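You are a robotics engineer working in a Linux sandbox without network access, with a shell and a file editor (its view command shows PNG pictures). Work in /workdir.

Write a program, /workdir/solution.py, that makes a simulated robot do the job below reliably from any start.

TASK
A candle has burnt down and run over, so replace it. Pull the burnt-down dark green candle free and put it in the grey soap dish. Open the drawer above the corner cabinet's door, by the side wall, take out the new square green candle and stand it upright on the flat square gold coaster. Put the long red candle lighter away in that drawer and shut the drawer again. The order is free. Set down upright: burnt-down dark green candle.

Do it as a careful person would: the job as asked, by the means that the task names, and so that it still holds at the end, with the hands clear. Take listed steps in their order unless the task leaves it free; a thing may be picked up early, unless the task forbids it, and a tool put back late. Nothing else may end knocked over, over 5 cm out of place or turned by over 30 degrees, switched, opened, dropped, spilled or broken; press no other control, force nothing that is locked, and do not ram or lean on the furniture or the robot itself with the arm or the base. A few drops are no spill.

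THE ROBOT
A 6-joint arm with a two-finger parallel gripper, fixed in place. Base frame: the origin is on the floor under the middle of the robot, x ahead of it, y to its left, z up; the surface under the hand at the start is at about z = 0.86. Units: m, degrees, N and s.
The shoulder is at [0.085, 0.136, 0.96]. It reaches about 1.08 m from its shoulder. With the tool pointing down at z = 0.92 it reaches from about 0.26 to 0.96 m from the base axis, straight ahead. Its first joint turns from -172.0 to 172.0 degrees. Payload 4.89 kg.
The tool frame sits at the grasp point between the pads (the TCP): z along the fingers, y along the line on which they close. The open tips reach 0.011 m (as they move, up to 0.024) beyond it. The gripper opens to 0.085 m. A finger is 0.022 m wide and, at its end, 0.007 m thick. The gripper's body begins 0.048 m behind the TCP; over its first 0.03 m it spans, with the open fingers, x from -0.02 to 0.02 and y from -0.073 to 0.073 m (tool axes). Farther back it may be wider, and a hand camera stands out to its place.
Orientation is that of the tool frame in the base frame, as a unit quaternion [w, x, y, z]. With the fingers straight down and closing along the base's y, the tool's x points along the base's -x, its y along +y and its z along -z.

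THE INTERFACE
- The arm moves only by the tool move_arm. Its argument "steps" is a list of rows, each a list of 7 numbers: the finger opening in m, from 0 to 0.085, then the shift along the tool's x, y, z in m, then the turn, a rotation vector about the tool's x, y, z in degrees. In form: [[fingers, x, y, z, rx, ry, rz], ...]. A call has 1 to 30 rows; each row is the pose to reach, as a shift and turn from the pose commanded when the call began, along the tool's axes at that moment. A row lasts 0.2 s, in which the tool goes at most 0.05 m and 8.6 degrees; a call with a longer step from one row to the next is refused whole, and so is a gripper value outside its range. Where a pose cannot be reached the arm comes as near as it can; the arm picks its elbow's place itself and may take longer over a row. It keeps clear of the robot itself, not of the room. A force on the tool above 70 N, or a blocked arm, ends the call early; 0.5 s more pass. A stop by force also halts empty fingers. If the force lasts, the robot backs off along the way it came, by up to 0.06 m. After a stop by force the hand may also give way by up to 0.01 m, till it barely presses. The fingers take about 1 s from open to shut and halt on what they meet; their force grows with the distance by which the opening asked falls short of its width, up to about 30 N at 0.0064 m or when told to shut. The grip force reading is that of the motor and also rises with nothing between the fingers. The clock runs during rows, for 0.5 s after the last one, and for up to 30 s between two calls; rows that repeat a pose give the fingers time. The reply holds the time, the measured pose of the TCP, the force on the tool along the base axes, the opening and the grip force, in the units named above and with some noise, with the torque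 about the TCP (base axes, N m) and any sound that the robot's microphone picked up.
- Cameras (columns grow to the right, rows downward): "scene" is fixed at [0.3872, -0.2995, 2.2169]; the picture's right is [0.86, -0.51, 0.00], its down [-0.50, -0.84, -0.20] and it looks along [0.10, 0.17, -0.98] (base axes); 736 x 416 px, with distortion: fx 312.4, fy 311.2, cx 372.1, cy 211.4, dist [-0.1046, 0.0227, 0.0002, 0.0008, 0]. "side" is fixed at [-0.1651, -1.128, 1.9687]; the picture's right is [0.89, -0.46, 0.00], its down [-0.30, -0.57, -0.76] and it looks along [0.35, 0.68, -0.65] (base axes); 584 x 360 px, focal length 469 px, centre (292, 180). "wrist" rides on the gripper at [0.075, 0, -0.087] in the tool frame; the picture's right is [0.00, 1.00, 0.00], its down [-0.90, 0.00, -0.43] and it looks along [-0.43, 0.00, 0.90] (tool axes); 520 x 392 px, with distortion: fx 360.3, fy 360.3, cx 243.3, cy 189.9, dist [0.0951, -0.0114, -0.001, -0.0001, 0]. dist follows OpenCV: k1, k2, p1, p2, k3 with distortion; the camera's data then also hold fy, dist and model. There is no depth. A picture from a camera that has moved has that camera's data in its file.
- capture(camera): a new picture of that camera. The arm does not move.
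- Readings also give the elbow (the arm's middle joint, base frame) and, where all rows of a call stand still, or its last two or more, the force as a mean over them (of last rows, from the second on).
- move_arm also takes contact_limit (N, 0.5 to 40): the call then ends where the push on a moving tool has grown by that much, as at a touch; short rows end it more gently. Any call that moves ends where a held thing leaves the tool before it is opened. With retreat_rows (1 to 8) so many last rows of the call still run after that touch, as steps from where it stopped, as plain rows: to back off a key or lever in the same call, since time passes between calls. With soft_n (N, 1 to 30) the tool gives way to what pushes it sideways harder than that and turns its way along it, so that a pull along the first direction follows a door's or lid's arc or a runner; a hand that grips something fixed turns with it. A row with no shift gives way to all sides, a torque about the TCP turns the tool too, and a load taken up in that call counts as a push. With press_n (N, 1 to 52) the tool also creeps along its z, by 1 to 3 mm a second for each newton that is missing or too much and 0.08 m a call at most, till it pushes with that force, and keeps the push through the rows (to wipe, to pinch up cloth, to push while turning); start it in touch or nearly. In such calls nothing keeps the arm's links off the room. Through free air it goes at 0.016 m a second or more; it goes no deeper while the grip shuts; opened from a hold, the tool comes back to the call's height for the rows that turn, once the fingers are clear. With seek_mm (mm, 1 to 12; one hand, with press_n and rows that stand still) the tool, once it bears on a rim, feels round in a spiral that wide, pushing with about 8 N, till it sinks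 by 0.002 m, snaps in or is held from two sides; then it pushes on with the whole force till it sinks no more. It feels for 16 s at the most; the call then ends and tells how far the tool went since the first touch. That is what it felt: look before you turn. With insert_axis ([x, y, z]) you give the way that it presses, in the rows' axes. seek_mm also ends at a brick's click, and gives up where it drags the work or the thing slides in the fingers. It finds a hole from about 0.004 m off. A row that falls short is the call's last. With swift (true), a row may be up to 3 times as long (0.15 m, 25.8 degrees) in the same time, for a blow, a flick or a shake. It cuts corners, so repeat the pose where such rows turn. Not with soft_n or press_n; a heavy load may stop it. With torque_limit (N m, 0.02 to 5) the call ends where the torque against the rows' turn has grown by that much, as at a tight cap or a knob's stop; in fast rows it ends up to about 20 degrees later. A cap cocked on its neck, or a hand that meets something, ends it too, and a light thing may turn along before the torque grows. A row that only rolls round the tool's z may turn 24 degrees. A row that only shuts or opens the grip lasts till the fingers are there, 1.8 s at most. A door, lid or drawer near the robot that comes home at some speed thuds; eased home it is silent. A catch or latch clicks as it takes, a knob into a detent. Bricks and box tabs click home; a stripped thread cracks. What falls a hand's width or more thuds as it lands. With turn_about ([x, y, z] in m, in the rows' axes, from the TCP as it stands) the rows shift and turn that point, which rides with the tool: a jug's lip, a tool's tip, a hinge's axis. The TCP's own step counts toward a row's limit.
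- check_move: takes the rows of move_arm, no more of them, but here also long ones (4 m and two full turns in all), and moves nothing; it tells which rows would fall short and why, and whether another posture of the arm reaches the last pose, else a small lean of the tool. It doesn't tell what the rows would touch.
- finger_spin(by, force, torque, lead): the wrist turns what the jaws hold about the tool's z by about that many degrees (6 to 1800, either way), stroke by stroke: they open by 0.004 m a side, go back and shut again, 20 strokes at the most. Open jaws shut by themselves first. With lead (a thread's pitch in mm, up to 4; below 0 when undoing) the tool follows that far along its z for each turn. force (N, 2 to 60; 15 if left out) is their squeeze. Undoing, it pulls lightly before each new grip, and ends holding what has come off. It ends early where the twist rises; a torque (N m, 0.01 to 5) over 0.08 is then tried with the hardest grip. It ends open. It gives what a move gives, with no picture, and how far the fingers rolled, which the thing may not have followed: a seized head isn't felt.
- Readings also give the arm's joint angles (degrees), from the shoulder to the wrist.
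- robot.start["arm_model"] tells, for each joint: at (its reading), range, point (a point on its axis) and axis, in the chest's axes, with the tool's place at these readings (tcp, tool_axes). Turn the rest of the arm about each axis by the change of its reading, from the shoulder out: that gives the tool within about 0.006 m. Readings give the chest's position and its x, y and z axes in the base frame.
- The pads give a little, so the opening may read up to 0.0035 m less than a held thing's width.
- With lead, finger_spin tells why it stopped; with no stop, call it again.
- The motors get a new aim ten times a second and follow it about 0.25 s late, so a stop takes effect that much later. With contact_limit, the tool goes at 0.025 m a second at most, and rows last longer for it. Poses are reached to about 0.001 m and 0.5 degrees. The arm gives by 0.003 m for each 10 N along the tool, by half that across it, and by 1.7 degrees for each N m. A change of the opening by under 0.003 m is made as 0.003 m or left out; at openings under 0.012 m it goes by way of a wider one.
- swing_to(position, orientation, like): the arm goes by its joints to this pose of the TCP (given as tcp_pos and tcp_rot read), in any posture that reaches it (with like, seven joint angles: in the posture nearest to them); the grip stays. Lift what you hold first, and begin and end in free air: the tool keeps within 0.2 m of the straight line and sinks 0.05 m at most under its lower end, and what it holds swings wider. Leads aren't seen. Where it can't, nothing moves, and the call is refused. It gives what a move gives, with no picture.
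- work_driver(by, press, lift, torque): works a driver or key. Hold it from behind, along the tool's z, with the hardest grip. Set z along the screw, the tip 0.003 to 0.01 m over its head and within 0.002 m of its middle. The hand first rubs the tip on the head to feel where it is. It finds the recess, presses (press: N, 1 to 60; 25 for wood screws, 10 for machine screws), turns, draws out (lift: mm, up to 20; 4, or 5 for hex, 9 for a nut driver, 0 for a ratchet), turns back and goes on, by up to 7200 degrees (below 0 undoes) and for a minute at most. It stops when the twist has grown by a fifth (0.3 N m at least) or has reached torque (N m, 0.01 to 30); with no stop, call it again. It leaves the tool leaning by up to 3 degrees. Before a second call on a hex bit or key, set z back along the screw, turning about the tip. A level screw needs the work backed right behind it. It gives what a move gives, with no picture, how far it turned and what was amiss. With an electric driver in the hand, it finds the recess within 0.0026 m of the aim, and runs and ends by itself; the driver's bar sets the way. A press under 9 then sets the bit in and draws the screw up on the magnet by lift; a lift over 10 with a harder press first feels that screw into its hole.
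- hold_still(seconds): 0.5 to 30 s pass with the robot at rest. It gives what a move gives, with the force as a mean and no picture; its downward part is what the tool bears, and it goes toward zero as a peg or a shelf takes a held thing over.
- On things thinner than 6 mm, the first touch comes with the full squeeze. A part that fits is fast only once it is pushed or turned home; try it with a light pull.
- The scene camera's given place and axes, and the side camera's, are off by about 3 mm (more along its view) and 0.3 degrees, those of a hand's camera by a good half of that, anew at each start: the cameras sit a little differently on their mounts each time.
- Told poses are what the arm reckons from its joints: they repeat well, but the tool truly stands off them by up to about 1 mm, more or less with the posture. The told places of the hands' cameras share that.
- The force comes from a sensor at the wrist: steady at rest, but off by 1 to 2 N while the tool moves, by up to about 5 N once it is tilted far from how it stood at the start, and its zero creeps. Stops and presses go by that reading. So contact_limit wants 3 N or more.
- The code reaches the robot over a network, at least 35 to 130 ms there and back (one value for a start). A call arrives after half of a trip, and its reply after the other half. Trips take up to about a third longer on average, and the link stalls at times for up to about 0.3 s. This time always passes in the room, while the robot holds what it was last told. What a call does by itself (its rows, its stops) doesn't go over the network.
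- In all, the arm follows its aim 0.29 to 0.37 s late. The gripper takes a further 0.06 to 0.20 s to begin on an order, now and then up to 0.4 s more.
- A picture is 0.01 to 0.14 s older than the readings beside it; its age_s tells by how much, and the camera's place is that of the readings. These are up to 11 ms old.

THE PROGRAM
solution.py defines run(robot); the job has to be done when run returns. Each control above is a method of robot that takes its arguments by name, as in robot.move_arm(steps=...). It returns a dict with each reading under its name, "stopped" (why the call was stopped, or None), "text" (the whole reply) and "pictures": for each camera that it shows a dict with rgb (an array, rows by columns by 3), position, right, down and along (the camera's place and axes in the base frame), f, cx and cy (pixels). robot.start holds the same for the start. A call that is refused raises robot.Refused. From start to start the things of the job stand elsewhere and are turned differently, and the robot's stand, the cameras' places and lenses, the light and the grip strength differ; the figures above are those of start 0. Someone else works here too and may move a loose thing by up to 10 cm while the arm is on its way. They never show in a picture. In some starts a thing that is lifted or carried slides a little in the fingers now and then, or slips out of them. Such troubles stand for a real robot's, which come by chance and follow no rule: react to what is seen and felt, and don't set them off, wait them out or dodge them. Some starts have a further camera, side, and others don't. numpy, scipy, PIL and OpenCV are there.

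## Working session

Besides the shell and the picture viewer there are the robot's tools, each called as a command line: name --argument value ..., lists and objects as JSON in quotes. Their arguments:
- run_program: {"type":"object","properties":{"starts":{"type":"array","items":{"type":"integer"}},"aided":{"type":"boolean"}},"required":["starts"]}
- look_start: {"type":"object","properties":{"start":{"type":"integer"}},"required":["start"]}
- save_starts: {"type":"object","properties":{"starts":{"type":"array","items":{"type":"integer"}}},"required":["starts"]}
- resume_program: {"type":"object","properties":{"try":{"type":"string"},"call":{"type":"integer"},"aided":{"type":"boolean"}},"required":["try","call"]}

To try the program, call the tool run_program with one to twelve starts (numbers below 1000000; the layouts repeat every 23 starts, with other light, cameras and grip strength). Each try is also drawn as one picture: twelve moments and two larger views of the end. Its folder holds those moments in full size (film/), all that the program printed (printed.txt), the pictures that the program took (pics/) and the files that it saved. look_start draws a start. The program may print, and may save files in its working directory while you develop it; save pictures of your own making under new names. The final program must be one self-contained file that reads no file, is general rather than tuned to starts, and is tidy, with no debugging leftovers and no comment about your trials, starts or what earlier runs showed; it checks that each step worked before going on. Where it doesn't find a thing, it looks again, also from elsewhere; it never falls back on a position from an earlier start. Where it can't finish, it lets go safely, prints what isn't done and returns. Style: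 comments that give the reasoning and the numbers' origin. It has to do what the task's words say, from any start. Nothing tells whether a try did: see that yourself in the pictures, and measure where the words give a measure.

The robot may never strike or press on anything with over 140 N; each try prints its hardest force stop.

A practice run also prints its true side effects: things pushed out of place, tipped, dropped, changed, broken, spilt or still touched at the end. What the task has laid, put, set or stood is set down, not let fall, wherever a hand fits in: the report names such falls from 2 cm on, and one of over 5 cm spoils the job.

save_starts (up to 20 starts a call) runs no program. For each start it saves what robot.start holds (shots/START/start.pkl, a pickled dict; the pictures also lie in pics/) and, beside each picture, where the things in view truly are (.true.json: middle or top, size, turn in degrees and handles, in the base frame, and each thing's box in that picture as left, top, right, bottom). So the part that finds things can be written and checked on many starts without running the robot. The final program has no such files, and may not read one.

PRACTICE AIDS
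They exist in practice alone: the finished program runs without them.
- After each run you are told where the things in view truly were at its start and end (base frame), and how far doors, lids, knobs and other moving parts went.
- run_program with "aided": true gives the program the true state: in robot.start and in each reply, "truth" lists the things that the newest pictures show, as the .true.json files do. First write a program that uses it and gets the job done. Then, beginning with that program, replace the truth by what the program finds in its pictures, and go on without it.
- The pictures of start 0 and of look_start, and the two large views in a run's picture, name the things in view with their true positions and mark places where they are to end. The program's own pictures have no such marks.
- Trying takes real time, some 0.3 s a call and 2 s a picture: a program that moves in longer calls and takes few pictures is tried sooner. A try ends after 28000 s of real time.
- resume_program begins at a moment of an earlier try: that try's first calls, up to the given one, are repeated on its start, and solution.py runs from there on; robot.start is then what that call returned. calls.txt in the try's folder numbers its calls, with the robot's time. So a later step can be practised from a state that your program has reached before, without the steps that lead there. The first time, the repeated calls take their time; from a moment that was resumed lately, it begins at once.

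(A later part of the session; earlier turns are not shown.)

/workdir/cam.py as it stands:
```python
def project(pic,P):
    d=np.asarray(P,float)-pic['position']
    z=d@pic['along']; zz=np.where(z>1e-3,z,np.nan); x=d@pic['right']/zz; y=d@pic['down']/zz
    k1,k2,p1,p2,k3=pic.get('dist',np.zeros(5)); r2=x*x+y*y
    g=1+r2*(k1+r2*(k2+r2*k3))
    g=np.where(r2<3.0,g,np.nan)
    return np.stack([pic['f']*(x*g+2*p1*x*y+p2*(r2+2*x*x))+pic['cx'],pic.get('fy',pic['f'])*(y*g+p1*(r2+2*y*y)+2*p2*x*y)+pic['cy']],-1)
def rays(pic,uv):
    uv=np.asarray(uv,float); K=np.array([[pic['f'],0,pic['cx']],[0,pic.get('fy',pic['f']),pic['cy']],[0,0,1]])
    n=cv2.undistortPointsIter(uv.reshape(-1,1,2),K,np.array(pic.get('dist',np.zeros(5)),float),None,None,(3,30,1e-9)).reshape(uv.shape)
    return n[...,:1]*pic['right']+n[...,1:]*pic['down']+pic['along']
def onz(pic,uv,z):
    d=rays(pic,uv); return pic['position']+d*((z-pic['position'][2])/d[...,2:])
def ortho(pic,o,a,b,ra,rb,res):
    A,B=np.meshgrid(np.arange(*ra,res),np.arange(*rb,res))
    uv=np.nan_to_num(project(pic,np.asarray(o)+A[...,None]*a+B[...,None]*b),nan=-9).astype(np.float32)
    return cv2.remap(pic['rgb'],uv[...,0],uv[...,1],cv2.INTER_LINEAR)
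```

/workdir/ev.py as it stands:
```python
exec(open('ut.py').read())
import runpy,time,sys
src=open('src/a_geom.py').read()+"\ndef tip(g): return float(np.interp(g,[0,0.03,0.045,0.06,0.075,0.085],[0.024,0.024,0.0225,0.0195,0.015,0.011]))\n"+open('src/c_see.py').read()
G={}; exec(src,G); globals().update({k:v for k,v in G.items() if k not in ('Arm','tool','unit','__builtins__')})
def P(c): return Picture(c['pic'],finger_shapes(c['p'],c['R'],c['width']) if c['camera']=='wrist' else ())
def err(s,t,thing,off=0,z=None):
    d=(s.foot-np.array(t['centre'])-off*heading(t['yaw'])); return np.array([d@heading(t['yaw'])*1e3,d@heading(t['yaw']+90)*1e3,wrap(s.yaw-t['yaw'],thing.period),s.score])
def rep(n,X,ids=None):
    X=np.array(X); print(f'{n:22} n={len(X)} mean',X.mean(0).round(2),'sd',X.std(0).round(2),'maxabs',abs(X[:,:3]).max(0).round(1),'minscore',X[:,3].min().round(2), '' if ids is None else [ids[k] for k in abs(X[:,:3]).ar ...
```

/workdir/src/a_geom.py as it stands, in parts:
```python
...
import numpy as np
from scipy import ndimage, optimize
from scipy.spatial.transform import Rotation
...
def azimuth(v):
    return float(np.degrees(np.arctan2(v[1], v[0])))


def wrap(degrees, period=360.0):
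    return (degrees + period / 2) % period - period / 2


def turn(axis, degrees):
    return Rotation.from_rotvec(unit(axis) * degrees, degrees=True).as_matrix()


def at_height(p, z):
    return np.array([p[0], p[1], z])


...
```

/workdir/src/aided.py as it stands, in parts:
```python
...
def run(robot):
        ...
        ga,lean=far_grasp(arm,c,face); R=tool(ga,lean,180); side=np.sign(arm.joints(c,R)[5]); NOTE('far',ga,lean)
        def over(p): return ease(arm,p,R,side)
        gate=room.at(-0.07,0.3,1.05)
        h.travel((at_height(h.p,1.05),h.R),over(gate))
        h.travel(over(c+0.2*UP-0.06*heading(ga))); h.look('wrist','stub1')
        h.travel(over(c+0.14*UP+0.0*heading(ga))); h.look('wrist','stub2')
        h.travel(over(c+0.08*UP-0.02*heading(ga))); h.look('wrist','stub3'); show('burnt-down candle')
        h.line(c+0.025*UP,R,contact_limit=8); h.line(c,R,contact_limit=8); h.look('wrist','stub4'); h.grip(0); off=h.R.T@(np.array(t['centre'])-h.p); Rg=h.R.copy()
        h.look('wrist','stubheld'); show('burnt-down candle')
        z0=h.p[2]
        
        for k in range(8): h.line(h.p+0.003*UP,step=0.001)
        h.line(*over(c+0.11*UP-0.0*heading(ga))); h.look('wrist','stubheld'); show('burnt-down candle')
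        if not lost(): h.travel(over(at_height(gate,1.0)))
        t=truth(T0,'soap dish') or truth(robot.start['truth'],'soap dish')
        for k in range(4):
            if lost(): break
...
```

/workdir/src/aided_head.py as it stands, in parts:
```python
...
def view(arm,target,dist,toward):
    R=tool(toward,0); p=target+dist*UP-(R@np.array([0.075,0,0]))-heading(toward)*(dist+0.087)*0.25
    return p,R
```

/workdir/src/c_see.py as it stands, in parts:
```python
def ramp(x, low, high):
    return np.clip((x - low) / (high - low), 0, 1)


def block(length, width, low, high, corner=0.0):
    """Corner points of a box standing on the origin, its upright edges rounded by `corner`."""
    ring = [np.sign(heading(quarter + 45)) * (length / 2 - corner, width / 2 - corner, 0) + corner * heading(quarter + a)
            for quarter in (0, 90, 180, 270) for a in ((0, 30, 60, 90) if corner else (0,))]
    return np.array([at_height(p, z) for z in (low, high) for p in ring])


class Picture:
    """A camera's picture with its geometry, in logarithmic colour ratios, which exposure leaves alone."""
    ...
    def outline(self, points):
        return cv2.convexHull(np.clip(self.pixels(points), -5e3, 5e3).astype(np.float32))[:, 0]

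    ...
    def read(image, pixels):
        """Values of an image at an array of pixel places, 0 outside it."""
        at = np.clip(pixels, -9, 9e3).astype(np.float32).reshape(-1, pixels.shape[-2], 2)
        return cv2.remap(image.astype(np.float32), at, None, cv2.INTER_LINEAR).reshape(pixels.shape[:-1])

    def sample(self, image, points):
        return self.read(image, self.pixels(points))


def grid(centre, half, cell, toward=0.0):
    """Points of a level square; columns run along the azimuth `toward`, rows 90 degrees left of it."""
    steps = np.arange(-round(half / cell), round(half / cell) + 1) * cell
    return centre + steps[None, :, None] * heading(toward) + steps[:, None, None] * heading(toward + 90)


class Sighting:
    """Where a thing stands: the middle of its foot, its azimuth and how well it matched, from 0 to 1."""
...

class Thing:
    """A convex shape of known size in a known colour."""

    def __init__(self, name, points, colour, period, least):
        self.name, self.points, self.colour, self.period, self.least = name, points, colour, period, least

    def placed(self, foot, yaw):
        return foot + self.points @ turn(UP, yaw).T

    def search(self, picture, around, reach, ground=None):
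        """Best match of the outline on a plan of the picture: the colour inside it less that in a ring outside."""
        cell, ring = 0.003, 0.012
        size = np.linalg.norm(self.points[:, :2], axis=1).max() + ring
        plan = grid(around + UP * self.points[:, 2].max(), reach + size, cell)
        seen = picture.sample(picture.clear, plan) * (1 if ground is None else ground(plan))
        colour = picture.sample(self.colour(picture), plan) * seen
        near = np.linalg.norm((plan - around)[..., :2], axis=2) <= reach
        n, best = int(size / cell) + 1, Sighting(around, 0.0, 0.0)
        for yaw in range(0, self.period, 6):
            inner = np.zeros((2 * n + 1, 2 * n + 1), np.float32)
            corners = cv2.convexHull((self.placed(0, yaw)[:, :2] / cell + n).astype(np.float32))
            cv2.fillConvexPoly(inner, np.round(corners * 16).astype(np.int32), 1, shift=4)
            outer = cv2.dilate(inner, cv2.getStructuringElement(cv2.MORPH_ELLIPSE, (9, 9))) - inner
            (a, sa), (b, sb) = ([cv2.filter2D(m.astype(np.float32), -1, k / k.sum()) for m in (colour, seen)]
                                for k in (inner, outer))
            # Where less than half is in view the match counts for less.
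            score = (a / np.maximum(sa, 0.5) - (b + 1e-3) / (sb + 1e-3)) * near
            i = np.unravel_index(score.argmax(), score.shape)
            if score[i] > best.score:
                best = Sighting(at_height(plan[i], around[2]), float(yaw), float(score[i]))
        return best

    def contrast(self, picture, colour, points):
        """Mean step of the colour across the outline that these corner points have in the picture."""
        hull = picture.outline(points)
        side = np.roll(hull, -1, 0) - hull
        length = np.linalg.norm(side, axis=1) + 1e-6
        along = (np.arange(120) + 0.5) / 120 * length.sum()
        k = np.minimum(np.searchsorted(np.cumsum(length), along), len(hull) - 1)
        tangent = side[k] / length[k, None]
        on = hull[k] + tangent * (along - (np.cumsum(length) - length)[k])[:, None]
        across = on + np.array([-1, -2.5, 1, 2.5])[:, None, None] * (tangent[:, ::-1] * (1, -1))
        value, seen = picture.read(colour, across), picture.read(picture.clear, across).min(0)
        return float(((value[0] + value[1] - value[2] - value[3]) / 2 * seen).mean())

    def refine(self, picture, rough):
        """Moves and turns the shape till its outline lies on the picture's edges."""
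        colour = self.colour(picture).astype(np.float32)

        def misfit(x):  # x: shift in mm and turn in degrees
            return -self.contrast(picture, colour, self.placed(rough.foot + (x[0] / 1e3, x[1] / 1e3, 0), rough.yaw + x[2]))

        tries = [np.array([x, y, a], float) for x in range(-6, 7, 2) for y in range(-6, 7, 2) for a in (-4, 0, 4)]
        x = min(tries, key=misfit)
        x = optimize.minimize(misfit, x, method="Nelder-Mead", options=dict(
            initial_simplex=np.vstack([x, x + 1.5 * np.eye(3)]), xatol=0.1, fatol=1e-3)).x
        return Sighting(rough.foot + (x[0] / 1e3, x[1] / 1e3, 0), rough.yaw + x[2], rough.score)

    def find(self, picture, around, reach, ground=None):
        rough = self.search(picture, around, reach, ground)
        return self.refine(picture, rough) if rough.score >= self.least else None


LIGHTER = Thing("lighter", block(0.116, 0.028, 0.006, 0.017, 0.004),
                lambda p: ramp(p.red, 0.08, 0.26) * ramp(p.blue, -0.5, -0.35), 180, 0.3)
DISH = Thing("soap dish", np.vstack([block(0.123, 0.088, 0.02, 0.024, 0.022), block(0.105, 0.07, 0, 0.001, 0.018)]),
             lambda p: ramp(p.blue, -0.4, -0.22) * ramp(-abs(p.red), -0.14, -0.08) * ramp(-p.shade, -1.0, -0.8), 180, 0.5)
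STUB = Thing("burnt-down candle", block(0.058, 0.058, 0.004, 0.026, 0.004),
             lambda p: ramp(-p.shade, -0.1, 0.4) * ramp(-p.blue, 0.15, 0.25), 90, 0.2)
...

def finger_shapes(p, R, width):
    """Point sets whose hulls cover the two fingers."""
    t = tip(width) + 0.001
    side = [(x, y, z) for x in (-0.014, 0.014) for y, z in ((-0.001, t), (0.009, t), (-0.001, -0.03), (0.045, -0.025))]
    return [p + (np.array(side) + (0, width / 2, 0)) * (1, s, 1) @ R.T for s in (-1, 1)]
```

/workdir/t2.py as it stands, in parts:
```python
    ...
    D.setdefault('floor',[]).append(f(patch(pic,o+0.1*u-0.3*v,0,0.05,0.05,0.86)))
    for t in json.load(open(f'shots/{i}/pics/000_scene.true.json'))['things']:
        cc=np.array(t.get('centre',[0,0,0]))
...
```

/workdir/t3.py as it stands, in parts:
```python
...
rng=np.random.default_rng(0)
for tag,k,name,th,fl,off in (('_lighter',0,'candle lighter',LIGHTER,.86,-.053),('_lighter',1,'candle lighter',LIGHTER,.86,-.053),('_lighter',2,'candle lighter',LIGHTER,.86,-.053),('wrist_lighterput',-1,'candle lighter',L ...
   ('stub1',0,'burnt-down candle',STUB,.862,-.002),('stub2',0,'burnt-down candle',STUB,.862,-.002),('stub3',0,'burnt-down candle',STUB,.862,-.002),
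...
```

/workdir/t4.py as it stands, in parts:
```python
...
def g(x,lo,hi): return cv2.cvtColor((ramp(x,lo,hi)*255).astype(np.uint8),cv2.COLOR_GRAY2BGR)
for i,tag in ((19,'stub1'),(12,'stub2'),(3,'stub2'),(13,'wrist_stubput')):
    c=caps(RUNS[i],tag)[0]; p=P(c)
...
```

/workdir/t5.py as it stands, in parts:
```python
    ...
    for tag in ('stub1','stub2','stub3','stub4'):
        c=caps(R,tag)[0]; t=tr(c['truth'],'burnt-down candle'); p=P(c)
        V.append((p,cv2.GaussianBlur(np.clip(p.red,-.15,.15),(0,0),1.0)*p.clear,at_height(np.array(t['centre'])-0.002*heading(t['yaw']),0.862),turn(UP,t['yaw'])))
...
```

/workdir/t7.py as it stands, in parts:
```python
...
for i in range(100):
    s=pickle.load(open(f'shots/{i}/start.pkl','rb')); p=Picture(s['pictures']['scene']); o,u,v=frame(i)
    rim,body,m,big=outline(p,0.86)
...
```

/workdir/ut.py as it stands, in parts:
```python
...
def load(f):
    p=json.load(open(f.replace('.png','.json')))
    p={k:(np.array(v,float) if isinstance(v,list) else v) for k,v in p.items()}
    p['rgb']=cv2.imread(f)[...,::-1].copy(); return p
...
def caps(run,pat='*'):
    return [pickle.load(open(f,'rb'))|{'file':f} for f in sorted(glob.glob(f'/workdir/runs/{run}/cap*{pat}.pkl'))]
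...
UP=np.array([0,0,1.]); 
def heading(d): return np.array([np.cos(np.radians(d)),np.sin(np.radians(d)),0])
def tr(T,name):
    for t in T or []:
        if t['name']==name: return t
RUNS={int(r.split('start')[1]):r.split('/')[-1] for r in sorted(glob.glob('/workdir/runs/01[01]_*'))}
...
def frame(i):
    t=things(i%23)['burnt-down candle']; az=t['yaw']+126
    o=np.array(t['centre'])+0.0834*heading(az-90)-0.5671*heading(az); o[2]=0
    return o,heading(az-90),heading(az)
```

```bash
cd /workdir && cat > t8.py <<'E'
exec(open('ev.py').read())
def edge(p,o,u,v,z):
    us=np.arange(-0.25,0.25,0.005); vs=np.arange(-0.05,0.06,0.0005)
    plan=at_height(o,z)+us[:,None,None]*u+vs[None,:,None]*v
    ok=p.sample(p.clear,plan)>0.99; b=p.sample(p.blue,plan)
    g=-ndimage.gaussian_filter1d(b,2,axis=1,order=1)*ndimage.binary_erosion(ok,np.ones((1,13)))
    k=g.argmax(1); good=g.max(1)>0.5*np.percentile(g.max(1),75)
    from scipy import stats
    s=stats.theilslopes(vs[k][good],us[good],method='joint')
    return np.degrees(s[0]),s[1]*1e3,good.sum()
for z in (0.825,0.83,0.835,0.84):
  for tag in ('handle1','handle2'):
    X=np.array([edge(P(caps(R,tag)[0]),*frame(i),z) for i,R in RUNS.items()]); print(z,tag,X.mean(0).round(2),X.std(0).round(2))
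ims=[]
for tag in ('handle1','handle2'):
    A=[]
    for i,R in RUNS.items():
        o,u,v=frame(i); p=P(caps(R,tag)[0])
        us=np.arange(-0.3,0.3,0.001); zs=np.arange(0.86,0.64,-0.001)
        A.append(p.sample(p.light,o+0.04*v+us[None,:,None]*u+zs[:,None,None]*UP))
    for a in (A[0],A[5],np.mean(A,0)): ims.append(np.clip((a-np.median(a))*200+150,0,255))
cv2.imwrite('v/a.png',np.hstack([np.vstack(ims[:3]),np.vstack(ims[3:])]))
E
python3 t8.py
```

```text
0.825 handle1 [-0.02 18.8  44.7 ] [0.16 2.11 0.8 ]
0.825 handle2 [-0.09 32.66 41.91] [0.52 5.28 1.18]
0.83 handle1 [-0.03 14.13 43.83] [0.14 2.12 0.76]
0.83 handle2 [-0.09 15.22 39.3 ] [0.53 4.95 1.43]
0.835 handle1 [-0.03  9.46 43.22] [0.15 2.07 0.83]
0.835 handle2 [-0.07 -2.28 36.96] [0.54 4.62 1.63]
0.84 handle1 [-0.04  4.78 42.35] [0.17 2.01 1.  ]
0.84 handle2 [ -0.07 -19.76  35.17] [0.5  4.3  1.97][ WARN:0@24.918] global loadsave.cpp:1063 imwrite_ Unsupported depth image for selected encoder is fallbacked to CV_8U.
```

View /workdir/v/a.png

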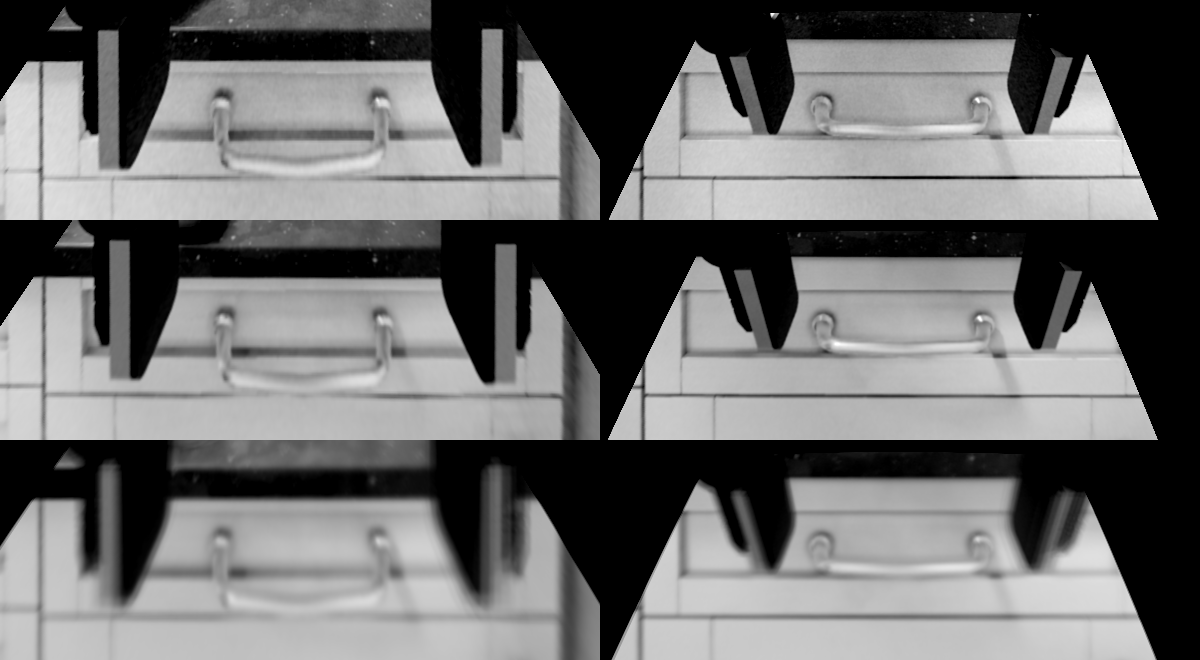

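```bash
cd /workdir && cat > t9.py <<'E'
exec(open('ev.py').read())
from multiprocessing import Pool
def f(a):
    i,pic,T=a
    p=Picture(pic); o,u,v=frame(i)
    def ground(pl):
        d=pl-o; U,V=d@u,d@v
        return ((U<0.26)&(V>0.02)&(V<0.66)).astype(np.float32)
    out=[]
    for th,name,off in ((STUB,'burnt-down candle',0),(LIGHTER,'candle lighter',-.053),(DISH,'soap dish',0)):
        t=tr(T,name); s=th.search(p,at_height(o-0.4*u+0.3*v,0.86),0.65,ground)
        if t is None: out.append((i,name[:8],'unseen',round(s.score,2))); continue
        e=err(s,t,th,off); d=s.foot-o
        out.append((i,name[:8],e.round(2),np.round([d@u,d@v],2)))
    return out
A=[(i,c['pic'],c['truth']) for i,R in RUNS.items() for c in caps(R,'scene_park')]
for i in range(23,60):
    s=pickle.load(open(f'shots/{i}/start.pkl','rb')); A.append((i,s['pictures']['scene'],json.load(open(f'shots/{i}/pics/000_scene.true.json'))['things']))
cv2.setNumThreads(1)
with Pool(8) as pl: Rr=pl.map(f,A)
for k in range(3):
    good=[r[k][2] for r in Rr if not isinstance(r[k][2],str) and np.hypot(*r[k][2][:2])<25]; rep(Rr[0][k][1],good)
    for r in Rr:
        if isinstance(r[k][2],str) or np.hypot(*r[k][2][:2])>=25: print('   ',*r[k])
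E
nproc; time python3 t9.py
```

```text
2<string>:9: RuntimeWarning: Mean of empty slice.
numpy/_core/_methods.py:144: RuntimeWarning: invalid value encountered in scalar divide
  ret = ret.dtype.type(ret / rcount)
numpy/_core/_methods.py:222: RuntimeWarning: Degrees of freedom <= 0 for slice
  ret = _var(a, axis=axis, dtype=dtype, out=out, ddof=ddof,
numpy/_core/_methods.py:180: RuntimeWarning: invalid value encountered in divide
  arrmean = um.true_divide(arrmean, div, out=arrmean,
numpy/_core/_methods.py:214: RuntimeWarning: invalid value encountered in scalar divide
  ret = ret.dtype.type(ret / rcount)
Traceback (most recent call last):
  File "/workdir/t9.py", line 22, in <module>
    good=[r[k][2] for r in Rr if not isinstance(r[k][2],str) and np.hypot(*r[k][2][:2])<25]; rep(Rr[0][k][1],good)
                                                                                             ~~~^^^^^^^^^^^^^^^^^^
  File "<string>", line 9, in rep
IndexError: too many indices for array: array is 1-dimensional, but 2 were indexed

real	4m1.833s
user	7m34.854s
sys	0m7.935s
```

```bash
cd /workdir && cat > t10.py <<'E'
exec(open('ev.py').read())
rows=[]
for i in (0,5,9,16):
    c=caps(RUNS[i],'scene_park')[0]; p=P(c); o,u,v=frame(i)
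    us=np.arange(-0.85,0.35,0.003); vs=np.arange(0.75,-0.05,-0.003)
    pl=at_height(o,0.885)+us[None,:,None]*u+vs[:,None,None]*v
    rgb=np.dstack([p.sample(c['pic']['rgb'][...,k],pl) for k in (2,1,0)])
    g=lambda m:np.dstack([np.clip(m*255,0,255)]*3)
    rows.append(np.hstack([rgb,g(p.sample(STUB.colour(p),pl)),g(p.sample(0.5+p.shade*0.8,pl)),g(p.sample(1+p.blue*1.2,pl))]))
cv2.imwrite('v/a.png',np.vstack(rows).astype(np.uint8))
E
python3 t10.py
```

```text
(no output)
```

View /workdir/v/a.png

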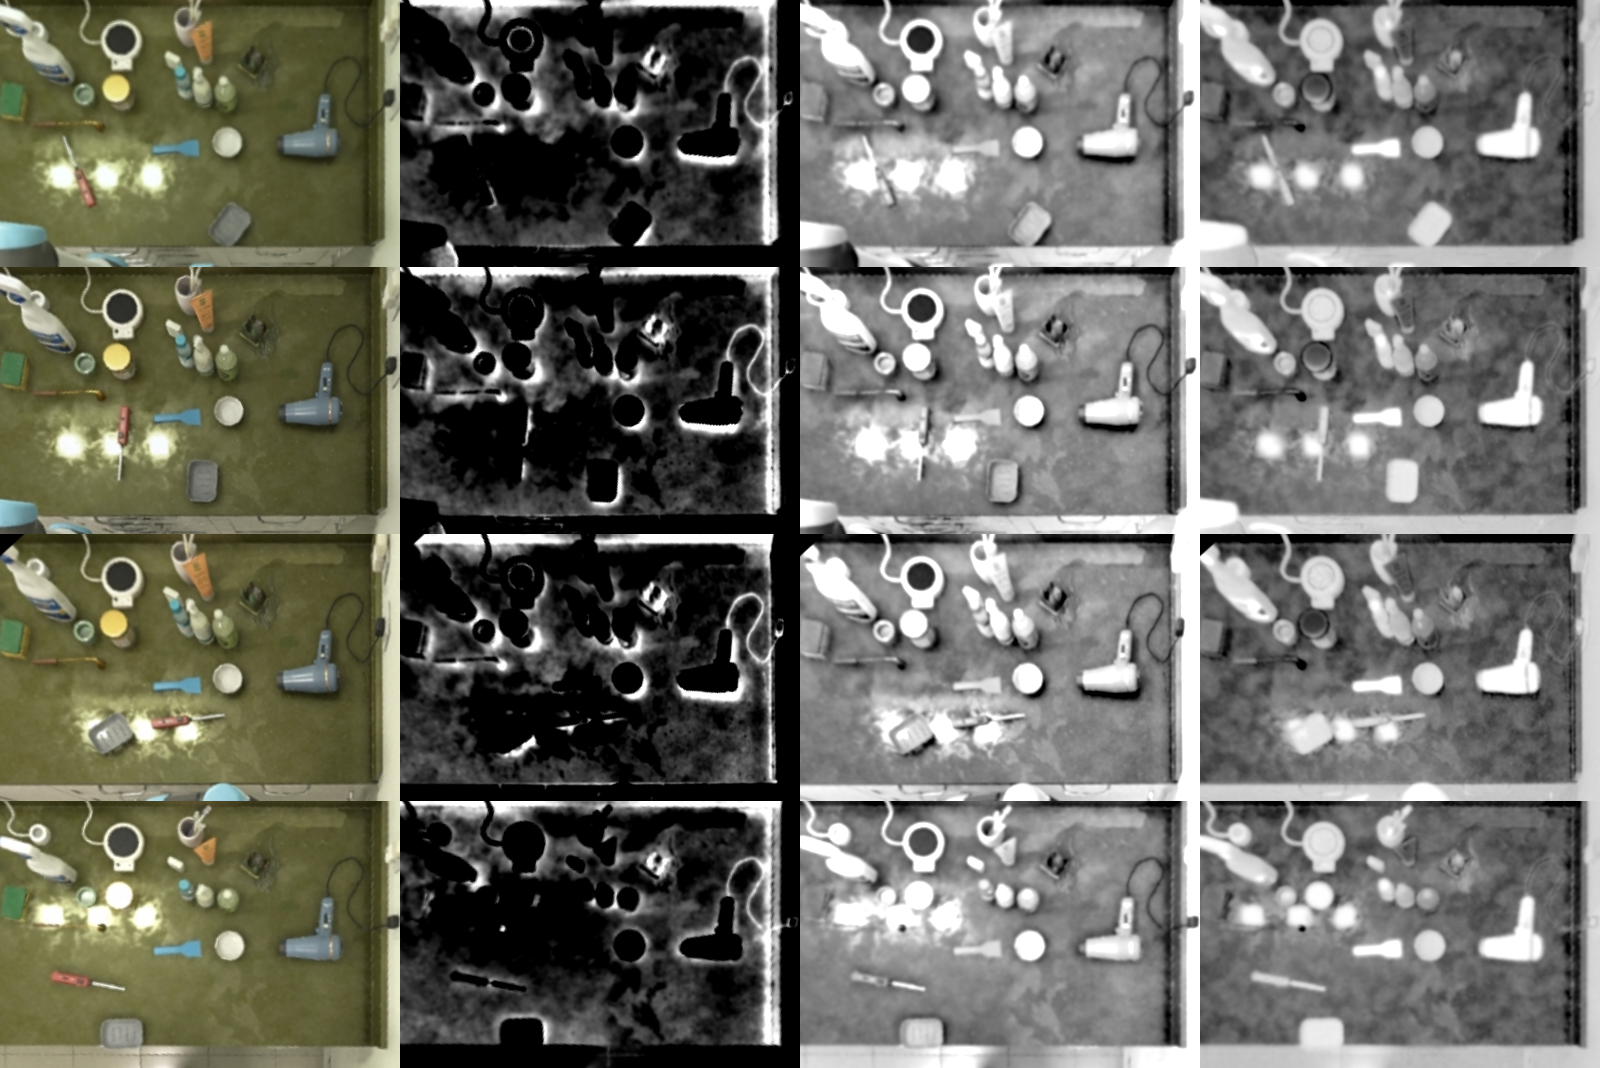

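```bash
cd /workdir && python3 - <<'E'
s=open('src/c_see.py').read()
a=s.index('class Thing:'); b=s.index('def finger_shapes')
new='''class Thing:
    """A convex shape of known size in a known colour; `period` is the turn after which it looks the same."""

    def __init__(self, name, points, colour, period, least):
        self.name, self.points, self.colour, self.period, self.least = name, points, colour, period, least

    def placed(self, foot, yaw):
        return foot + self.points @ turn(UP, yaw).T

    def draw(self, canvas, pixels):
        cv2.fillConvexPoly(canvas, cv2.convexHull(np.round(pixels * 16).astype(np.int32)), 1, shift=4)

    def search(self, picture, around, reach, ground=None):
        """Best match on a plan of the picture: the colour inside the shape less that in a ring round it."""
        cell, ring = max(0.002, reach / 130), 0.012
        size = np.linalg.norm(self.points[:, :2], axis=1).max() + ring
        plan = grid(around + UP * self.points[:, 2].max(), reach + size, cell)
        allowed = np.ones(plan.shape[:2], np.float32) if ground is None else ground(plan).astype(np.float32)
        seen = picture.sample(picture.clear, plan) * allowed
        colour = picture.sample(self.colour(picture), plan) * seen
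        near = allowed * (np.linalg.norm((plan - around)[..., :2], axis=2) <= reach)
        n, best = int(size / cell) + 1, Sighting(around, 0.0, 0.0)
        disc = cv2.getStructuringElement(cv2.MORPH_ELLIPSE, (2 * round(ring / cell) + 1,) * 2)
        for yaw in range(0, self.period, 6):
            inner = np.zeros((2 * n + 1, 2 * n + 1), np.float32)
            self.draw(inner, self.placed(0, yaw)[:, :2] / cell + n)
            outer = cv2.dilate(inner, disc) - inner
            (a, sa), (b, sb) = ([cv2.filter2D(m, -1, k / k.sum()) for m in (colour, seen)] for k in (inner, outer))
            # Where less than half is in view the match counts for less.
            score = (a / np.maximum(sa, 0.5) - (b + 1e-3) / (sb + 1e-3)) * near
            i = np.unravel_index(score.argmax(), score.shape)
            if score[i] > best.score:
                best = Sighting(at_height(plan[i], around[2]), float(yaw), float(score[i]))
        return best

    def contrast(self, picture, colour, points):
        """Mean step of the colour across the outline that these corner points have in the picture."""
        hull = picture.outline(points)
        side = np.roll(hull, -1, 0) - hull
        length = np.linalg.norm(side, axis=1) + 1e-6
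        along = (np.arange(120) + 0.5) / 120 * length.sum()
        k = np.minimum(np.searchsorted(np.cumsum(length), along), len(hull) - 1)
        tangent = side[k] / length[k, None]
        on = hull[k] + tangent * (along - (np.cumsum(length) - length)[k])[:, None]
        across = on + np.array([-1, -2.5, 1, 2.5])[:, None, None] * (tangent[:, ::-1] * (1, -1))
        value, seen = picture.read(colour, across), picture.read(picture.clear, across).min(0)
        return float(((value[0] + value[1] - value[2] - value[3]) / 2 * seen).mean())

    def refine(self, picture, rough):
        """Moves and turns the shape till it lies on what the picture shows."""
        colour = self.colour(picture)

        def moved(x):  # x: shift in mm and turn in degrees
            return rough.foot + (x[0] / 1e3, x[1] / 1e3, 0), rough.yaw + x[2]

        def misfit(x):
            return -self.contrast(picture, colour, self.placed(*moved(x)))

        tries = [np.array([x, y, a], float) for x in range(-6, 7, 2) for y in range(-6, 7, 2) for a in (-4, 0, 4)]
        x = min(tries, key=misfit)
        x = optimize.minimize(misfit, x, method="Nelder-Mead", options=dict(
            initial_simplex=np.vstack([x, x + 1.5 * np.eye(3)]), xatol=0.1, fatol=1e-3)).x
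        return Sighting(*moved(x), rough.score)

    def find(self, picture, around, reach, ground=None):
        rough = self.search(picture, around, reach, ground)
        return self.refine(picture, rough) if rough.score >= self.least else None


class Streaks(Thing):
    """A thing known by streaks of colour on it; its points are the streaks' ends, in pairs."""

    def draw(self, canvas, pixels):
        cv2.polylines(canvas, list(np.round(pixels * 16).astype(np.int32).reshape(-1, 2, 2)), False, 1, 2, shift=4)

    def contrast(self, picture, colour, points):
        along = np.linspace(points[::2], points[1::2], 9)
        spread = along + 0.0015 * np.array([heading(a) for a in (0, 90, 180, 270)])[:, None, None]
        return float((picture.sample(colour, spread) * picture.sample(picture.clear, spread)).mean())


LIGHTER = Thing("lighter", block(0.116, 0.028, 0.006, 0.017, 0.004),
                lambda p: ramp(p.red, 0.08, 0.26) * ramp(p.blue, -0.5, -0.35), 180, 0.3)
DISH = Thing("soap dish", np.vstack([block(0.123, 0.088, 0.02, 0.024, 0.022), block(0.105, 0.07, 0, 0.001, 0.018)]),
             lambda p: ramp(p.blue, -0.4, -0.22) * ramp(-abs(p.red), -0.14, -0.08) * ramp(-p.shade, -1.0, -0.8), 180, 0.5)
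STUB = Streaks("burnt-down candle", np.array([[-8, 23, 26], [12, 23, 26], [-23, -8, 28], [-22, 10, 30], [24, -6, 26], [22, 14, 30]]) / 1e3,
               lambda p: ramp(p.red, 0.0, 0.2), 360, 0.2)
COASTER = Thing("coaster", block(0.064, 0.064, 0, 0.002), lambda p: ramp(p.shade, 0.15, 0.55) * ramp(-p.blue, 0.15, 0.3), 90, 0.4)
CANDLE = Thing("new candle", block(0.057, 0.057, 0.05, 0.07),
               lambda p: ramp(-p.red, 0.04, 0.12) * ramp(-p.blue, 0.12, 0.25), 90, 0.4)


'''
open('src/c_see.py','w').write(s[:a]+new+s[b:])
E
cat > t3.py <<'E'
exec(open('ev.py').read())
rng=np.random.default_rng(0)
for tag,k,name,th,fl,off in (
   ('stub1',0,'burnt-down candle',STUB,.862,-.002),('stub2',0,'burnt-down candle',STUB,.862,-.002),('stub3',0,'burnt-down candle',STUB,.862,-.002),('stub4',0,'burnt-down candle',STUB,.862,-.002),
   ('stubheld',1,'burnt-down candle',STUB,None,-.002),('wrist_stubput',0,'burnt-down candle',STUB,.869,-.002)):
    X=[];ids=[]; t0=time.time(); bg=[]
    for i,R in RUNS.items():
        C=caps(R,tag)
        if len(C)<=max(k,0) or (i in(7,14) and tag in('wrist_stubput','stubheld')): continue
        c=C[k]; t=tr(c['truth'],name)
        if t is None: continue
        p=P(c); s=th.refine(p,th.search(p,at_height(np.array(t['centre'])+rng.normal(0,.02,3),fl or t['centre'][2]-0.032),0.13)); X.append(err(s,t,th,off)); ids.append(i)
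        bg.append(th.search(p,at_height(t['centre'],fl or .9),0.2,lambda pl:np.linalg.norm((pl-t['centre'])[...,:2],axis=2)>0.045).score)
    rep(f'{tag}{k} {th.name[:5]}',X,ids); print('   bg',np.round(np.sort(bg)[-4:],2),round((time.time()-t0)/len(X),2))
E
time python3 t3.py
```

```text
stub10 burnt           n=23 mean [ 0.19  0.06 -0.45  0.59] sd [1.62 1.78 0.36 0.01] maxabs [4.  4.1 1.2] minscore 0.57 [11, 3, 3]
   bg [0.49 0.49 0.53 0.6 ] 2.98
stub20 burnt           n=23 mean [ 0.45 -0.06 -0.63  0.59] sd [1.54 1.58 0.4  0.01] maxabs [4.5 4.  1.4] minscore 0.57 [11, 3, 9]
   bg [0.55 0.55 0.56 0.64] 2.92
stub30 burnt           n=23 mean [ 0.36 -0.23 -0.58  0.55] sd [1.52 1.66 0.29 0.01] maxabs [4.3 3.8 1.2] minscore 0.52 [11, 3, 14]
   bg [0.41 0.41 0.43 0.46] 2.72
stub40 burnt           n=23 mean [ 0.49 -0.26 -0.42  0.49] sd [1.53 1.59 1.   0.02] maxabs [4.5 3.6 2.7] minscore 0.44 [11, 3, 0]
   bg [0.03 0.03 0.04 0.06] 3.01
stubheld1 burnt        n=21 mean [ 0.08  0.25 -0.19  0.48] sd [1.31 1.85 1.65 0.03] maxabs [3.9 5.2 3.6] minscore 0.42 [11, 3, 20]
   bg [0.41 0.51 0.54 0.55] 3.02
wrist_stubput0 burnt   n=21 mean [-2.71 -3.23 -0.31  0.57] sd [11.23 16.35  1.44  0.03] maxabs [52.4 76.   5.1] minscore 0.52 [0, 0, 0]
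   bg [0.54 0.56 0.57 0.61] 2.9
real	6m32.790s
user	6m27.309s
sys	0m0.412s
```

```bash
cd /workdir && python3 - <<'E'
s=open('src/c_see.py').read()
s=s.replace('''    def draw(self, canvas, pixels):
        cv2.fillConvexPoly(canvas, cv2.convexHull(np.round(pixels * 16).astype(np.int32)), 1, shift=4)

''','')
s=s.replace("max(0.002, reach / 130)","max(0.003, reach / 130)")
s=s.replace('''            self.draw(inner, self.placed(0, yaw)[:, :2] / cell + n)
''','''            corners = np.round((self.placed(0, yaw)[:, :2] / cell + n) * 16).astype(np.int32)
            cv2.fillConvexPoly(inner, cv2.convexHull(corners), 1, shift=4)
''')
a=s.index("    def draw(self, canvas, pixels):"); b=s.index("    def contrast(self, picture, colour, points):\n        along = np.linspace")
s=s[:a]+'''    def search(self, picture, around, reach, ground=None):
        """Best match on a plan of the picture, judged by the faintest streak; broad patches do not count."""
        cell, best = 0.002, Sighting(around, 0.0, 0.0)
        plan = grid(around + UP * self.points[:, 2].mean(), reach + 0.03, cell)
        colour = picture.sample(self.colour(picture) * picture.clear, plan)
        thin = cv2.dilate(cv2.morphologyEx(colour, cv2.MORPH_TOPHAT, np.ones((6, 6))), np.ones((3, 3)))
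        near = (np.linalg.norm((plan - around)[..., :2], axis=2) <= reach) * (1 if ground is None else ground(plan))
        for yaw in range(0, self.period, 6):
            ends = self.placed(0, yaw)[:, :2] / cell
            streaks = np.round(np.linspace(ends[::2], ends[1::2], 4, axis=1)).astype(int)
            score = near * np.min([sum(np.roll(thin, -at, (1, 0)) for at in streak) / 4 for streak in streaks], 0)
            i = np.unravel_index(score.argmax(), score.shape)
            if score[i] > best.score:
                best = Sighting(at_height(plan[i], around[2]), float(yaw), float(score[i]))
        return best

'''+s[b:]
open('src/c_see.py','w').write(s)
E
sed -i 's/^exec(open(.ut.py.).read())/exec(open("ut.py").read()); cv2.setNumThreads(1)/' ev.py
time python3 t3.py
```

```text
stub10 burnt           n=23 mean [ 0.19  0.06 -0.41  0.93] sd [1.62 1.79 0.33 0.03] maxabs [4.  4.1 1.2] minscore 0.84 [11, 3, 3]
   bg [0.58 0.59 0.68 0.7 ] 0.39
stub20 burnt           n=23 mean [ 0.47 -0.06 -0.76  0.96] sd [1.53 1.58 0.31 0.02] maxabs [4.5 4.  1.4] minscore 0.89 [11, 3, 9]
   bg [0.32 0.34 0.37 0.4 ] 0.33
stub30 burnt           n=23 mean [ 0.37 -0.23 -0.57  0.97] sd [1.51 1.66 0.29 0.01] maxabs [4.3 3.8 1.2] minscore 0.94 [11, 3, 14]
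   bg [0.24 0.25 0.26 0.31] 0.35
stub40 burnt           n=23 mean [ 0.5  -0.25 -0.51  0.97] sd [1.54 1.58 0.73 0.03] maxabs [4.5 3.7 2.5] minscore 0.86 [11, 3, 9]
   bg [0.13 0.17 0.17 0.18] 0.46
stubheld1 burnt        n=21 mean [0.14 0.23 1.56 0.93] sd [1.26 1.8  8.69 0.07] maxabs [ 3.9  5.  39.7] minscore 0.71 [11, 3, 15]
   bg [0.4  0.41 0.42 0.46] 0.48
wrist_stubput0 burnt   n=21 mean [-0.26  0.39 -0.56  0.94] sd [1.67 1.54 0.7  0.03] maxabs [3.8 3.8 1.7] minscore 0.88 [2, 3, 4]
   bg [0.42 0.47 0.48 0.51] 0.35
real	0m53.684s
user	0m52.599s
sys	0m0.322s
```

```bash
cd /workdir && sed -i 's/lambda p: ramp(p.red, 0.0, 0.2), 360, 0.2)/lambda p: ramp(p.red, 0.0, 0.2), 360, 0.6)/' src/c_see.py && cat > src/d_room.py <<'E'


# Sizes of the furniture, measured in wrist pictures and by touch. u and v are those of `Room`.
TOP = 0.86  # the counter's top
SLAB = 0.03  # its thickness
UPSTAND = 0.96  # top of the stone strip along the walls
EDGE = 0.014  # v of the counter's front edge
BACK = 0.68  # v of the strip along the back wall
WALL = 0.285  # u of the side wall
BAR = 0.756  # height of the drawer's handle
POST = 0.08  # u of the handle's posts, either way
INSIDE = 0.2155  # u of the drawer's inner sides, either way
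FRONT = 0.068  # from the handle's bar to the drawer's inner front
FLOOR = 0.719  # the drawer's floor


class Room:
    """The furniture's frame: from the middle of the shut drawer's handle, u runs right and v into the counter."""

    def __init__(self, inward, origin):
        self.inward, self.origin, self.pulled = inward, origin, 0.0
        self.u, self.v = heading(inward - 90), heading(inward)

    def at(self, u, v, z):
        """Base-frame points; the coordinates may be arrays that broadcast."""
        return self.origin + np.multiply.outer(u, self.u) + np.multiply.outer(v, self.v) + np.multiply.outer(z, UP)

    def local(self, points):
        d = np.asarray(points) - self.origin
        return d @ self.u, d @ self.v, d[..., 2]

    def on_counter(self, points):
        u, v, _ = self.local(points)
        return (u < WALL - 0.02) & (v > EDGE) & (v < BACK)

    def in_drawer(self, points):
        u, v, _ = self.local(points)
        return (abs(u) < INSIDE) & (v > FRONT - self.pulled) & (v < EDGE)


def find_counter(picture):
    """A first Room, its origin at the edge before the robot: the olive top's longest straight side that faces it."""
    plan = grid(UP * TOP, 1.4, 0.006)
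    seen = picture.sample(picture.clear, plan) > 0.99
    olive = ndimage.binary_opening(seen & (picture.sample(picture.olive, plan) > 0.5))
    labels, count = ndimage.label(olive)
    if not count:
        return None
    top = ndimage.binary_fill_holes(labels == 1 + np.bincount(labels.ravel())[1:].argmax())
    rim = top & ~ndimage.binary_erosion(top)
    angles = np.arange(0, 360, 0.5)
    depth = plan[rim] @ np.array([heading(a) for a in angles]).T
    nearest = np.percentile(depth, 2, axis=0)
    real = ndimage.binary_erosion(seen, iterations=4)[rim]  # where the picture ends is no edge
    length = (abs(depth[real] - nearest) < 0.007).sum(0) * 0.006 * (nearest > 0.1)
    k = length.argmax()
    return Room(angles[k], (nearest[k] - EDGE) * heading(angles[k])) if length[k] > 0.25 else None


def find_wall(picture, room):
    """u of the side wall, where the olive stone ends with the top of its upstand; None if that is out of view."""
    u = np.arange(-1.0, 1.3, 0.004)
    plan = room.at(u[None, :], np.arange(0.05, 0.55, 0.005)[:, None], UPSTAND)
    seen = picture.sample(picture.clear, plan) > 0.99
    olive = ndimage.binary_opening(seen & (picture.sample(picture.olive, plan) > 0.5), np.ones((3, 3)))
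    last = np.array([np.flatnonzero(row)[-1] if row.any() else 0 for row in olive])
    end = np.percentile(last, 90)
    flush = [k for row, k in enumerate(last) if 0 < k and abs(k - end) <= 3 and seen[row, k:k + 8].all()]
    return float(u[0] + 0.004 * np.median(flush)) if len(flush) >= 20 else None


def refit_edge(picture, room):
    """The Room set exactly by the slab's lower edge, seen from before the counter."""
    u, v = np.arange(-0.25, 0.25, 0.005), EDGE + np.arange(-0.06, 0.06, 0.0005)
    plan = room.at(u[:, None], v[None, :], TOP - SLAB)
    seen = ndimage.binary_erosion(picture.sample(picture.clear, plan) > 0.99, np.ones((1, 13)))
    step = -ndimage.gaussian_filter1d(picture.sample(picture.blue, plan), 2, axis=1, order=1) * seen
    sharp = step.max(1) > max(0.01, 0.5 * np.percentile(step.max(1), 80))
    if sharp.sum() < 20:
        return None
    slope, middle = stats.theilslopes(v[step.argmax(1)][sharp], u[sharp], method="joint")[:2]
    return Room(room.inward + np.degrees(slope), room.at(0, middle - EDGE, 0))


def find_handle(picture, room):
    """u of the handle's middle. The bare steel hardly shows, but its two posts cross the front's level lines."""
    u, span = np.arange(-0.25, 0.25, 0.001), round(POST / 0.001)
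    plan = room.at(u[:, None], np.arange(0.012, 0.04, 0.001)[None, :], BAR)
    seen = ndimage.binary_erosion(picture.sample(picture.clear, plan).min(1) > 0.99, iterations=5)
    slope = abs(np.gradient(picture.sample(picture.light, plan), axis=0)).mean(1)
    post = ndimage.gaussian_filter1d(slope * seen, 4)
    pair = np.sqrt(post[:-2 * span] * post[2 * span:])
    k = pair.argmax()
    return float(u[k + span]) if seen.any() and pair[k] > 3 * np.median(slope[seen]) else None


def dark_lumps(picture, room):
    """Places where the burnt-down candle may be, best first: dark green lumps with bare counter all round."""
    plan = room.at(np.arange(-1.0, WALL, 0.005)[None, :], np.arange(EDGE, BACK, 0.005)[:, None], TOP + 0.025)
    dark = picture.sample(ramp(-picture.shade, 0, 0.4) * ramp(-picture.blue, 0.15, 0.25), plan)
    bare = picture.sample(picture.olive * ramp(picture.shade, -0.35, -0.15), plan)
    r = np.hypot(*np.mgrid[-13:14, -13:14]) * 0.005
    inner, outer = (ndimage.convolve(m, k / k.sum(), mode="constant") for m, k in ((dark, r < 0.028), (bare, abs(r - 0.055) < 0.01)))
    score = inner * outer ** 2
    peaks = (score == ndimage.maximum_filter(score, 21)) & (score > 0.1)
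    return [at_height(p, TOP) for p in plan[peaks][np.argsort(-score[peaks])]], np.sort(score[peaks])[::-1]
E
sed -i 's/from scipy import ndimage, optimize/from scipy import ndimage, optimize, stats/' src/a_geom.py
sed -i "s#+open('src/c_see.py').read()#+open('src/c_see.py').read()+open('src/d_room.py').read()#" ev.py
cat > t9.py <<'E'
exec(open('ev.py').read())
from multiprocessing import Pool
def f(a):
    i,pic,T=a
    p=Picture(pic); o,u,v=frame(i); true=Room(azimuth(v),o)
    r=find_counter(p); out={}
    out['edge']=r and [wrap(r.inward-true.inward),true.local(r.at(0.55,0,0))[1]*1e3,0,0]
    w=r and find_wall(p,r); out['wall']=w and [true.local(r.at(w,0.3,0))[0]*1e3-285,0,0,0]
    L,S=dark_lumps(p,r and w and Room(r.inward,r.at(w-WALL,0,0)) or true); t=tr(T,'burnt-down candle')
    out['stub']=[*((L[0]-t['centre'])[:2]*1e3),(S[1] if len(S)>1 else 0),S[0]] if L and t else 'unseen' if not t else None
    for th,name,off in ((LIGHTER,'candle lighter',-.053),(DISH,'soap dish',0)):
        t=tr(T,name); s=th.search(p,true.at(-0.4,0.25,0.86),0.6,true.on_counter)
        out[name]=err(s,t,th,off) if t else 'unseen %.2f'%s.score
    return i,out
A=[(i,c['pic'],c['truth']) for i,R in RUNS.items() for c in caps(R,'scene_park')]
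for i in range(23,int(sys.argv[1])):
    s=pickle.load(open(f'shots/{i}/start.pkl','rb')); A.append((i,s['pictures']['scene'],json.load(open(f'shots/{i}/pics/000_scene.true.json'))['things']))
with Pool(2) as pl: Rr=pl.map(f,A)
for k in Rr[0][1]:
    ok=lambda e: e is not None and not isinstance(e,str) and np.hypot(*e[:2])<25
    rep(k,[r[k] for i,r in Rr if ok(r[k])]); print('    ',[(i,r[k] if r[k] is None or isinstance(r[k],str) else np.round(r[k],2).tolist()) for i,r in Rr if not ok(r[k])])
X=[]
for i,R in RUNS.items():
    o,u,v=frame(i); rng=np.random.default_rng(i); true=Room(azimuth(v),o); p=P(caps(R,'handle1')[0])
    r=refit_edge(p,Room(azimuth(v)+rng.normal(0,.7),o+rng.normal(0,.015,3)*(1,1,0))); hu=find_handle(p,r)
    X.append([*np.array(true.local(r.at(hu,0,0))[:2])*1e3,r.inward-true.inward,0])
rep('handle',X)
E
time python3 t9.py 100
```

```text
edge                   n=100 mean [-0.04 -0.29  0.    0.  ] sd [0.26 6.3  0.   0.  ] maxabs [ 1.  16.4  0. ] minscore 0.0 
     []
wall                   n=86 mean [0.17 0.   0.   0.  ] sd [5.92 0.   0.   0.  ] maxabs [16.  0.  0.] minscore 0.0 
     [(13, None), (25, None), (28, None), (31, None), (34, None), (43, None), (44, None), (52, None), (63, None), (74, None), (76, None), (79, None), (82, None), (87, None)]
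stub                   n=60 mean [-0.58 -5.92  0.34  0.43] sd [8.82 9.02 0.05 0.06] maxabs [19.  23.9  0.5] minscore 0.29 
     [(0, [-345.82, 155.72, 0.52, 0.54]), (1, [-342.1, 154.07, 0.5, 0.54]), (10, [-349.8, 157.6, 0.43, 0.47]), (11, [-144.88, -240.14, 0.31, 0.35]), (5, [-350.52, 154.42, 0.38, 0.51]), (8, [-344.99, 150.89, 0.46, 0.51]), (9, [-359.0, -142.0, 0.46, 0.53]), (15, [-334.45, 142.35, 0.37, 0.41]), (21, [-346.76, 151.66, 0.39, 0.41]), (3, [-340.28, 149.24, 0.38, 0.41]), (24, [-354.29, 153.19, 0.42, 0.46]), (25, [-335.66, 140.36, 0.43, 0.47]), (30, [-343.33, 134.16, 0.47, 0.47]), (31, [-526.58, -176.84, 0.4, 0.43]), (34, [-480.62, -195.52, 0.45, 0.49]), (37, [-391.95, 174.64, 0.35, 0.36]), (38, [-395.26, 181.94, 0.34, 0.35]), (42, [-366.0, -161.0, 0.37, 0.42]), (43, [-487.69, -187.44, 0.43, 0.5]), (45, [-439.4, -180.65, 0.36, 0.55]), (48, [-135.56, -74.68, 0.45, 0.45]), (50, [-352.23, 152.13, 0.41, 0.43]), (51, [-540.37, -162.71, 0.45, 0.48]), (53, [-348.38, 147.19, 0.45, 0.51]), (55, [-345.0, -147.0, 0.48, 0.5]), (58, [-560.12, -141.02, 0.44, 0.48]), (59, [-348.16, 142.06, 0.47, 0.51]), (61, [212.68, -226.94, 0.32, 0.33]), (64, [-334.62, 157.59, 0.46, 0.48]), (65, [60.0, -259.0, 0.32, 0.33]), (68, [-519.4, -191.81, 0.47, 0.61]), (75, [-346.83, 166.73, 0.46, 0.53]), (77, [-16.53, -18.87, 0.32, 0.43]), (89, [-478.77, -160.03, 0.33, 0.52]), (91, [-353.6, 156.42, 0.43, 0.44]), (92, [-545.05, -55.24, 0.46, 0.64]), (93, [-348.29, 167.26, 0.34, 0.46]), (94, [-348.21, 134.11, 0.43, 0.45]), (98, [-329.01, 142.66, 0.45, 0.47]), (99, [-346.7, 150.6, 0.4, 0.46])]
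candle lighter         n=100 mean [-0.2   0.46 -0.16  0.8 ] sd [6.47 5.29 1.7  0.06] maxabs [14.7 14.4  5. ] minscore 0.55 
     []
soap dish              n=93 mean [ 0.4  -0.51 -0.37  0.86] sd [5.75 5.62 3.79 0.06] maxabs [15.3 15.4 27. ] minscore 0.67 
     [(9, [-267.76, -384.8, -49.0, 0.6]), (30, [-111.48, 210.36, -74.0, 0.77]), (53, [493.51, 331.9, 4.0, 0.64]), (62, [6.34, 590.86, -47.0, 0.59]), (68, [119.42, -459.15, 14.0, 0.62]), (85, [-27.44, -2.3, -59.0, 0.67]), (91, [121.97, -465.16, 14.0, 0.63])]
handle                 n=23 mean [ 4.25  0.13 -0.04  0.  ] sd [5.99 2.11 0.2  0.  ] maxabs [14.2  4.7  0.5] minscore 0.0 
real	2m2.698s
user	3m47.689s
sys	0m1.645s
```

```bash
cd /workdir && cat > t10.py <<'E'
exec(open('ev.py').read())
rows=[]
for i in (0,3,5,9,11,16):
    o,u,v=frame(i); true=Room(azimuth(v),o); ims=[]
    for tag in ('handle1','handle2'):
        p=P(caps(RUNS[i],tag)[0])
        pl=true.at(np.arange(-0.16,0.16,0.0005)[None,:],np.arange(0.06,-0.02,-0.0005)[:,None],BAR)
        a=p.sample(p.light,pl); ims.append(np.clip((a-np.median(a))*250+150,0,255))
    rows.append(np.hstack(ims))
A=np.dstack([np.vstack(rows)]*3)
rows=[]
for i in (30,53,62,68,85,91):
    s=pickle.load(open(f'shots/{i}/start.pkl','rb')); pic=s['pictures']['scene']; p=Picture(pic); o,u,v=frame(i); true=Room(azimuth(v),o)
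    pl=true.at(np.arange(-0.8,0.0,0.003)[None,:],np.arange(0.48,0.0,-0.003)[:,None][:160],0.88)
    rows.append(np.dstack([p.sample(pic['rgb'][...,k],pl) for k in (2,1,0)]))
cv2.imwrite('v/a.png',np.hstack([A,np.vstack(rows)]).astype(np.uint8))
E
python3 t10.py
```

```text
(no output)
```

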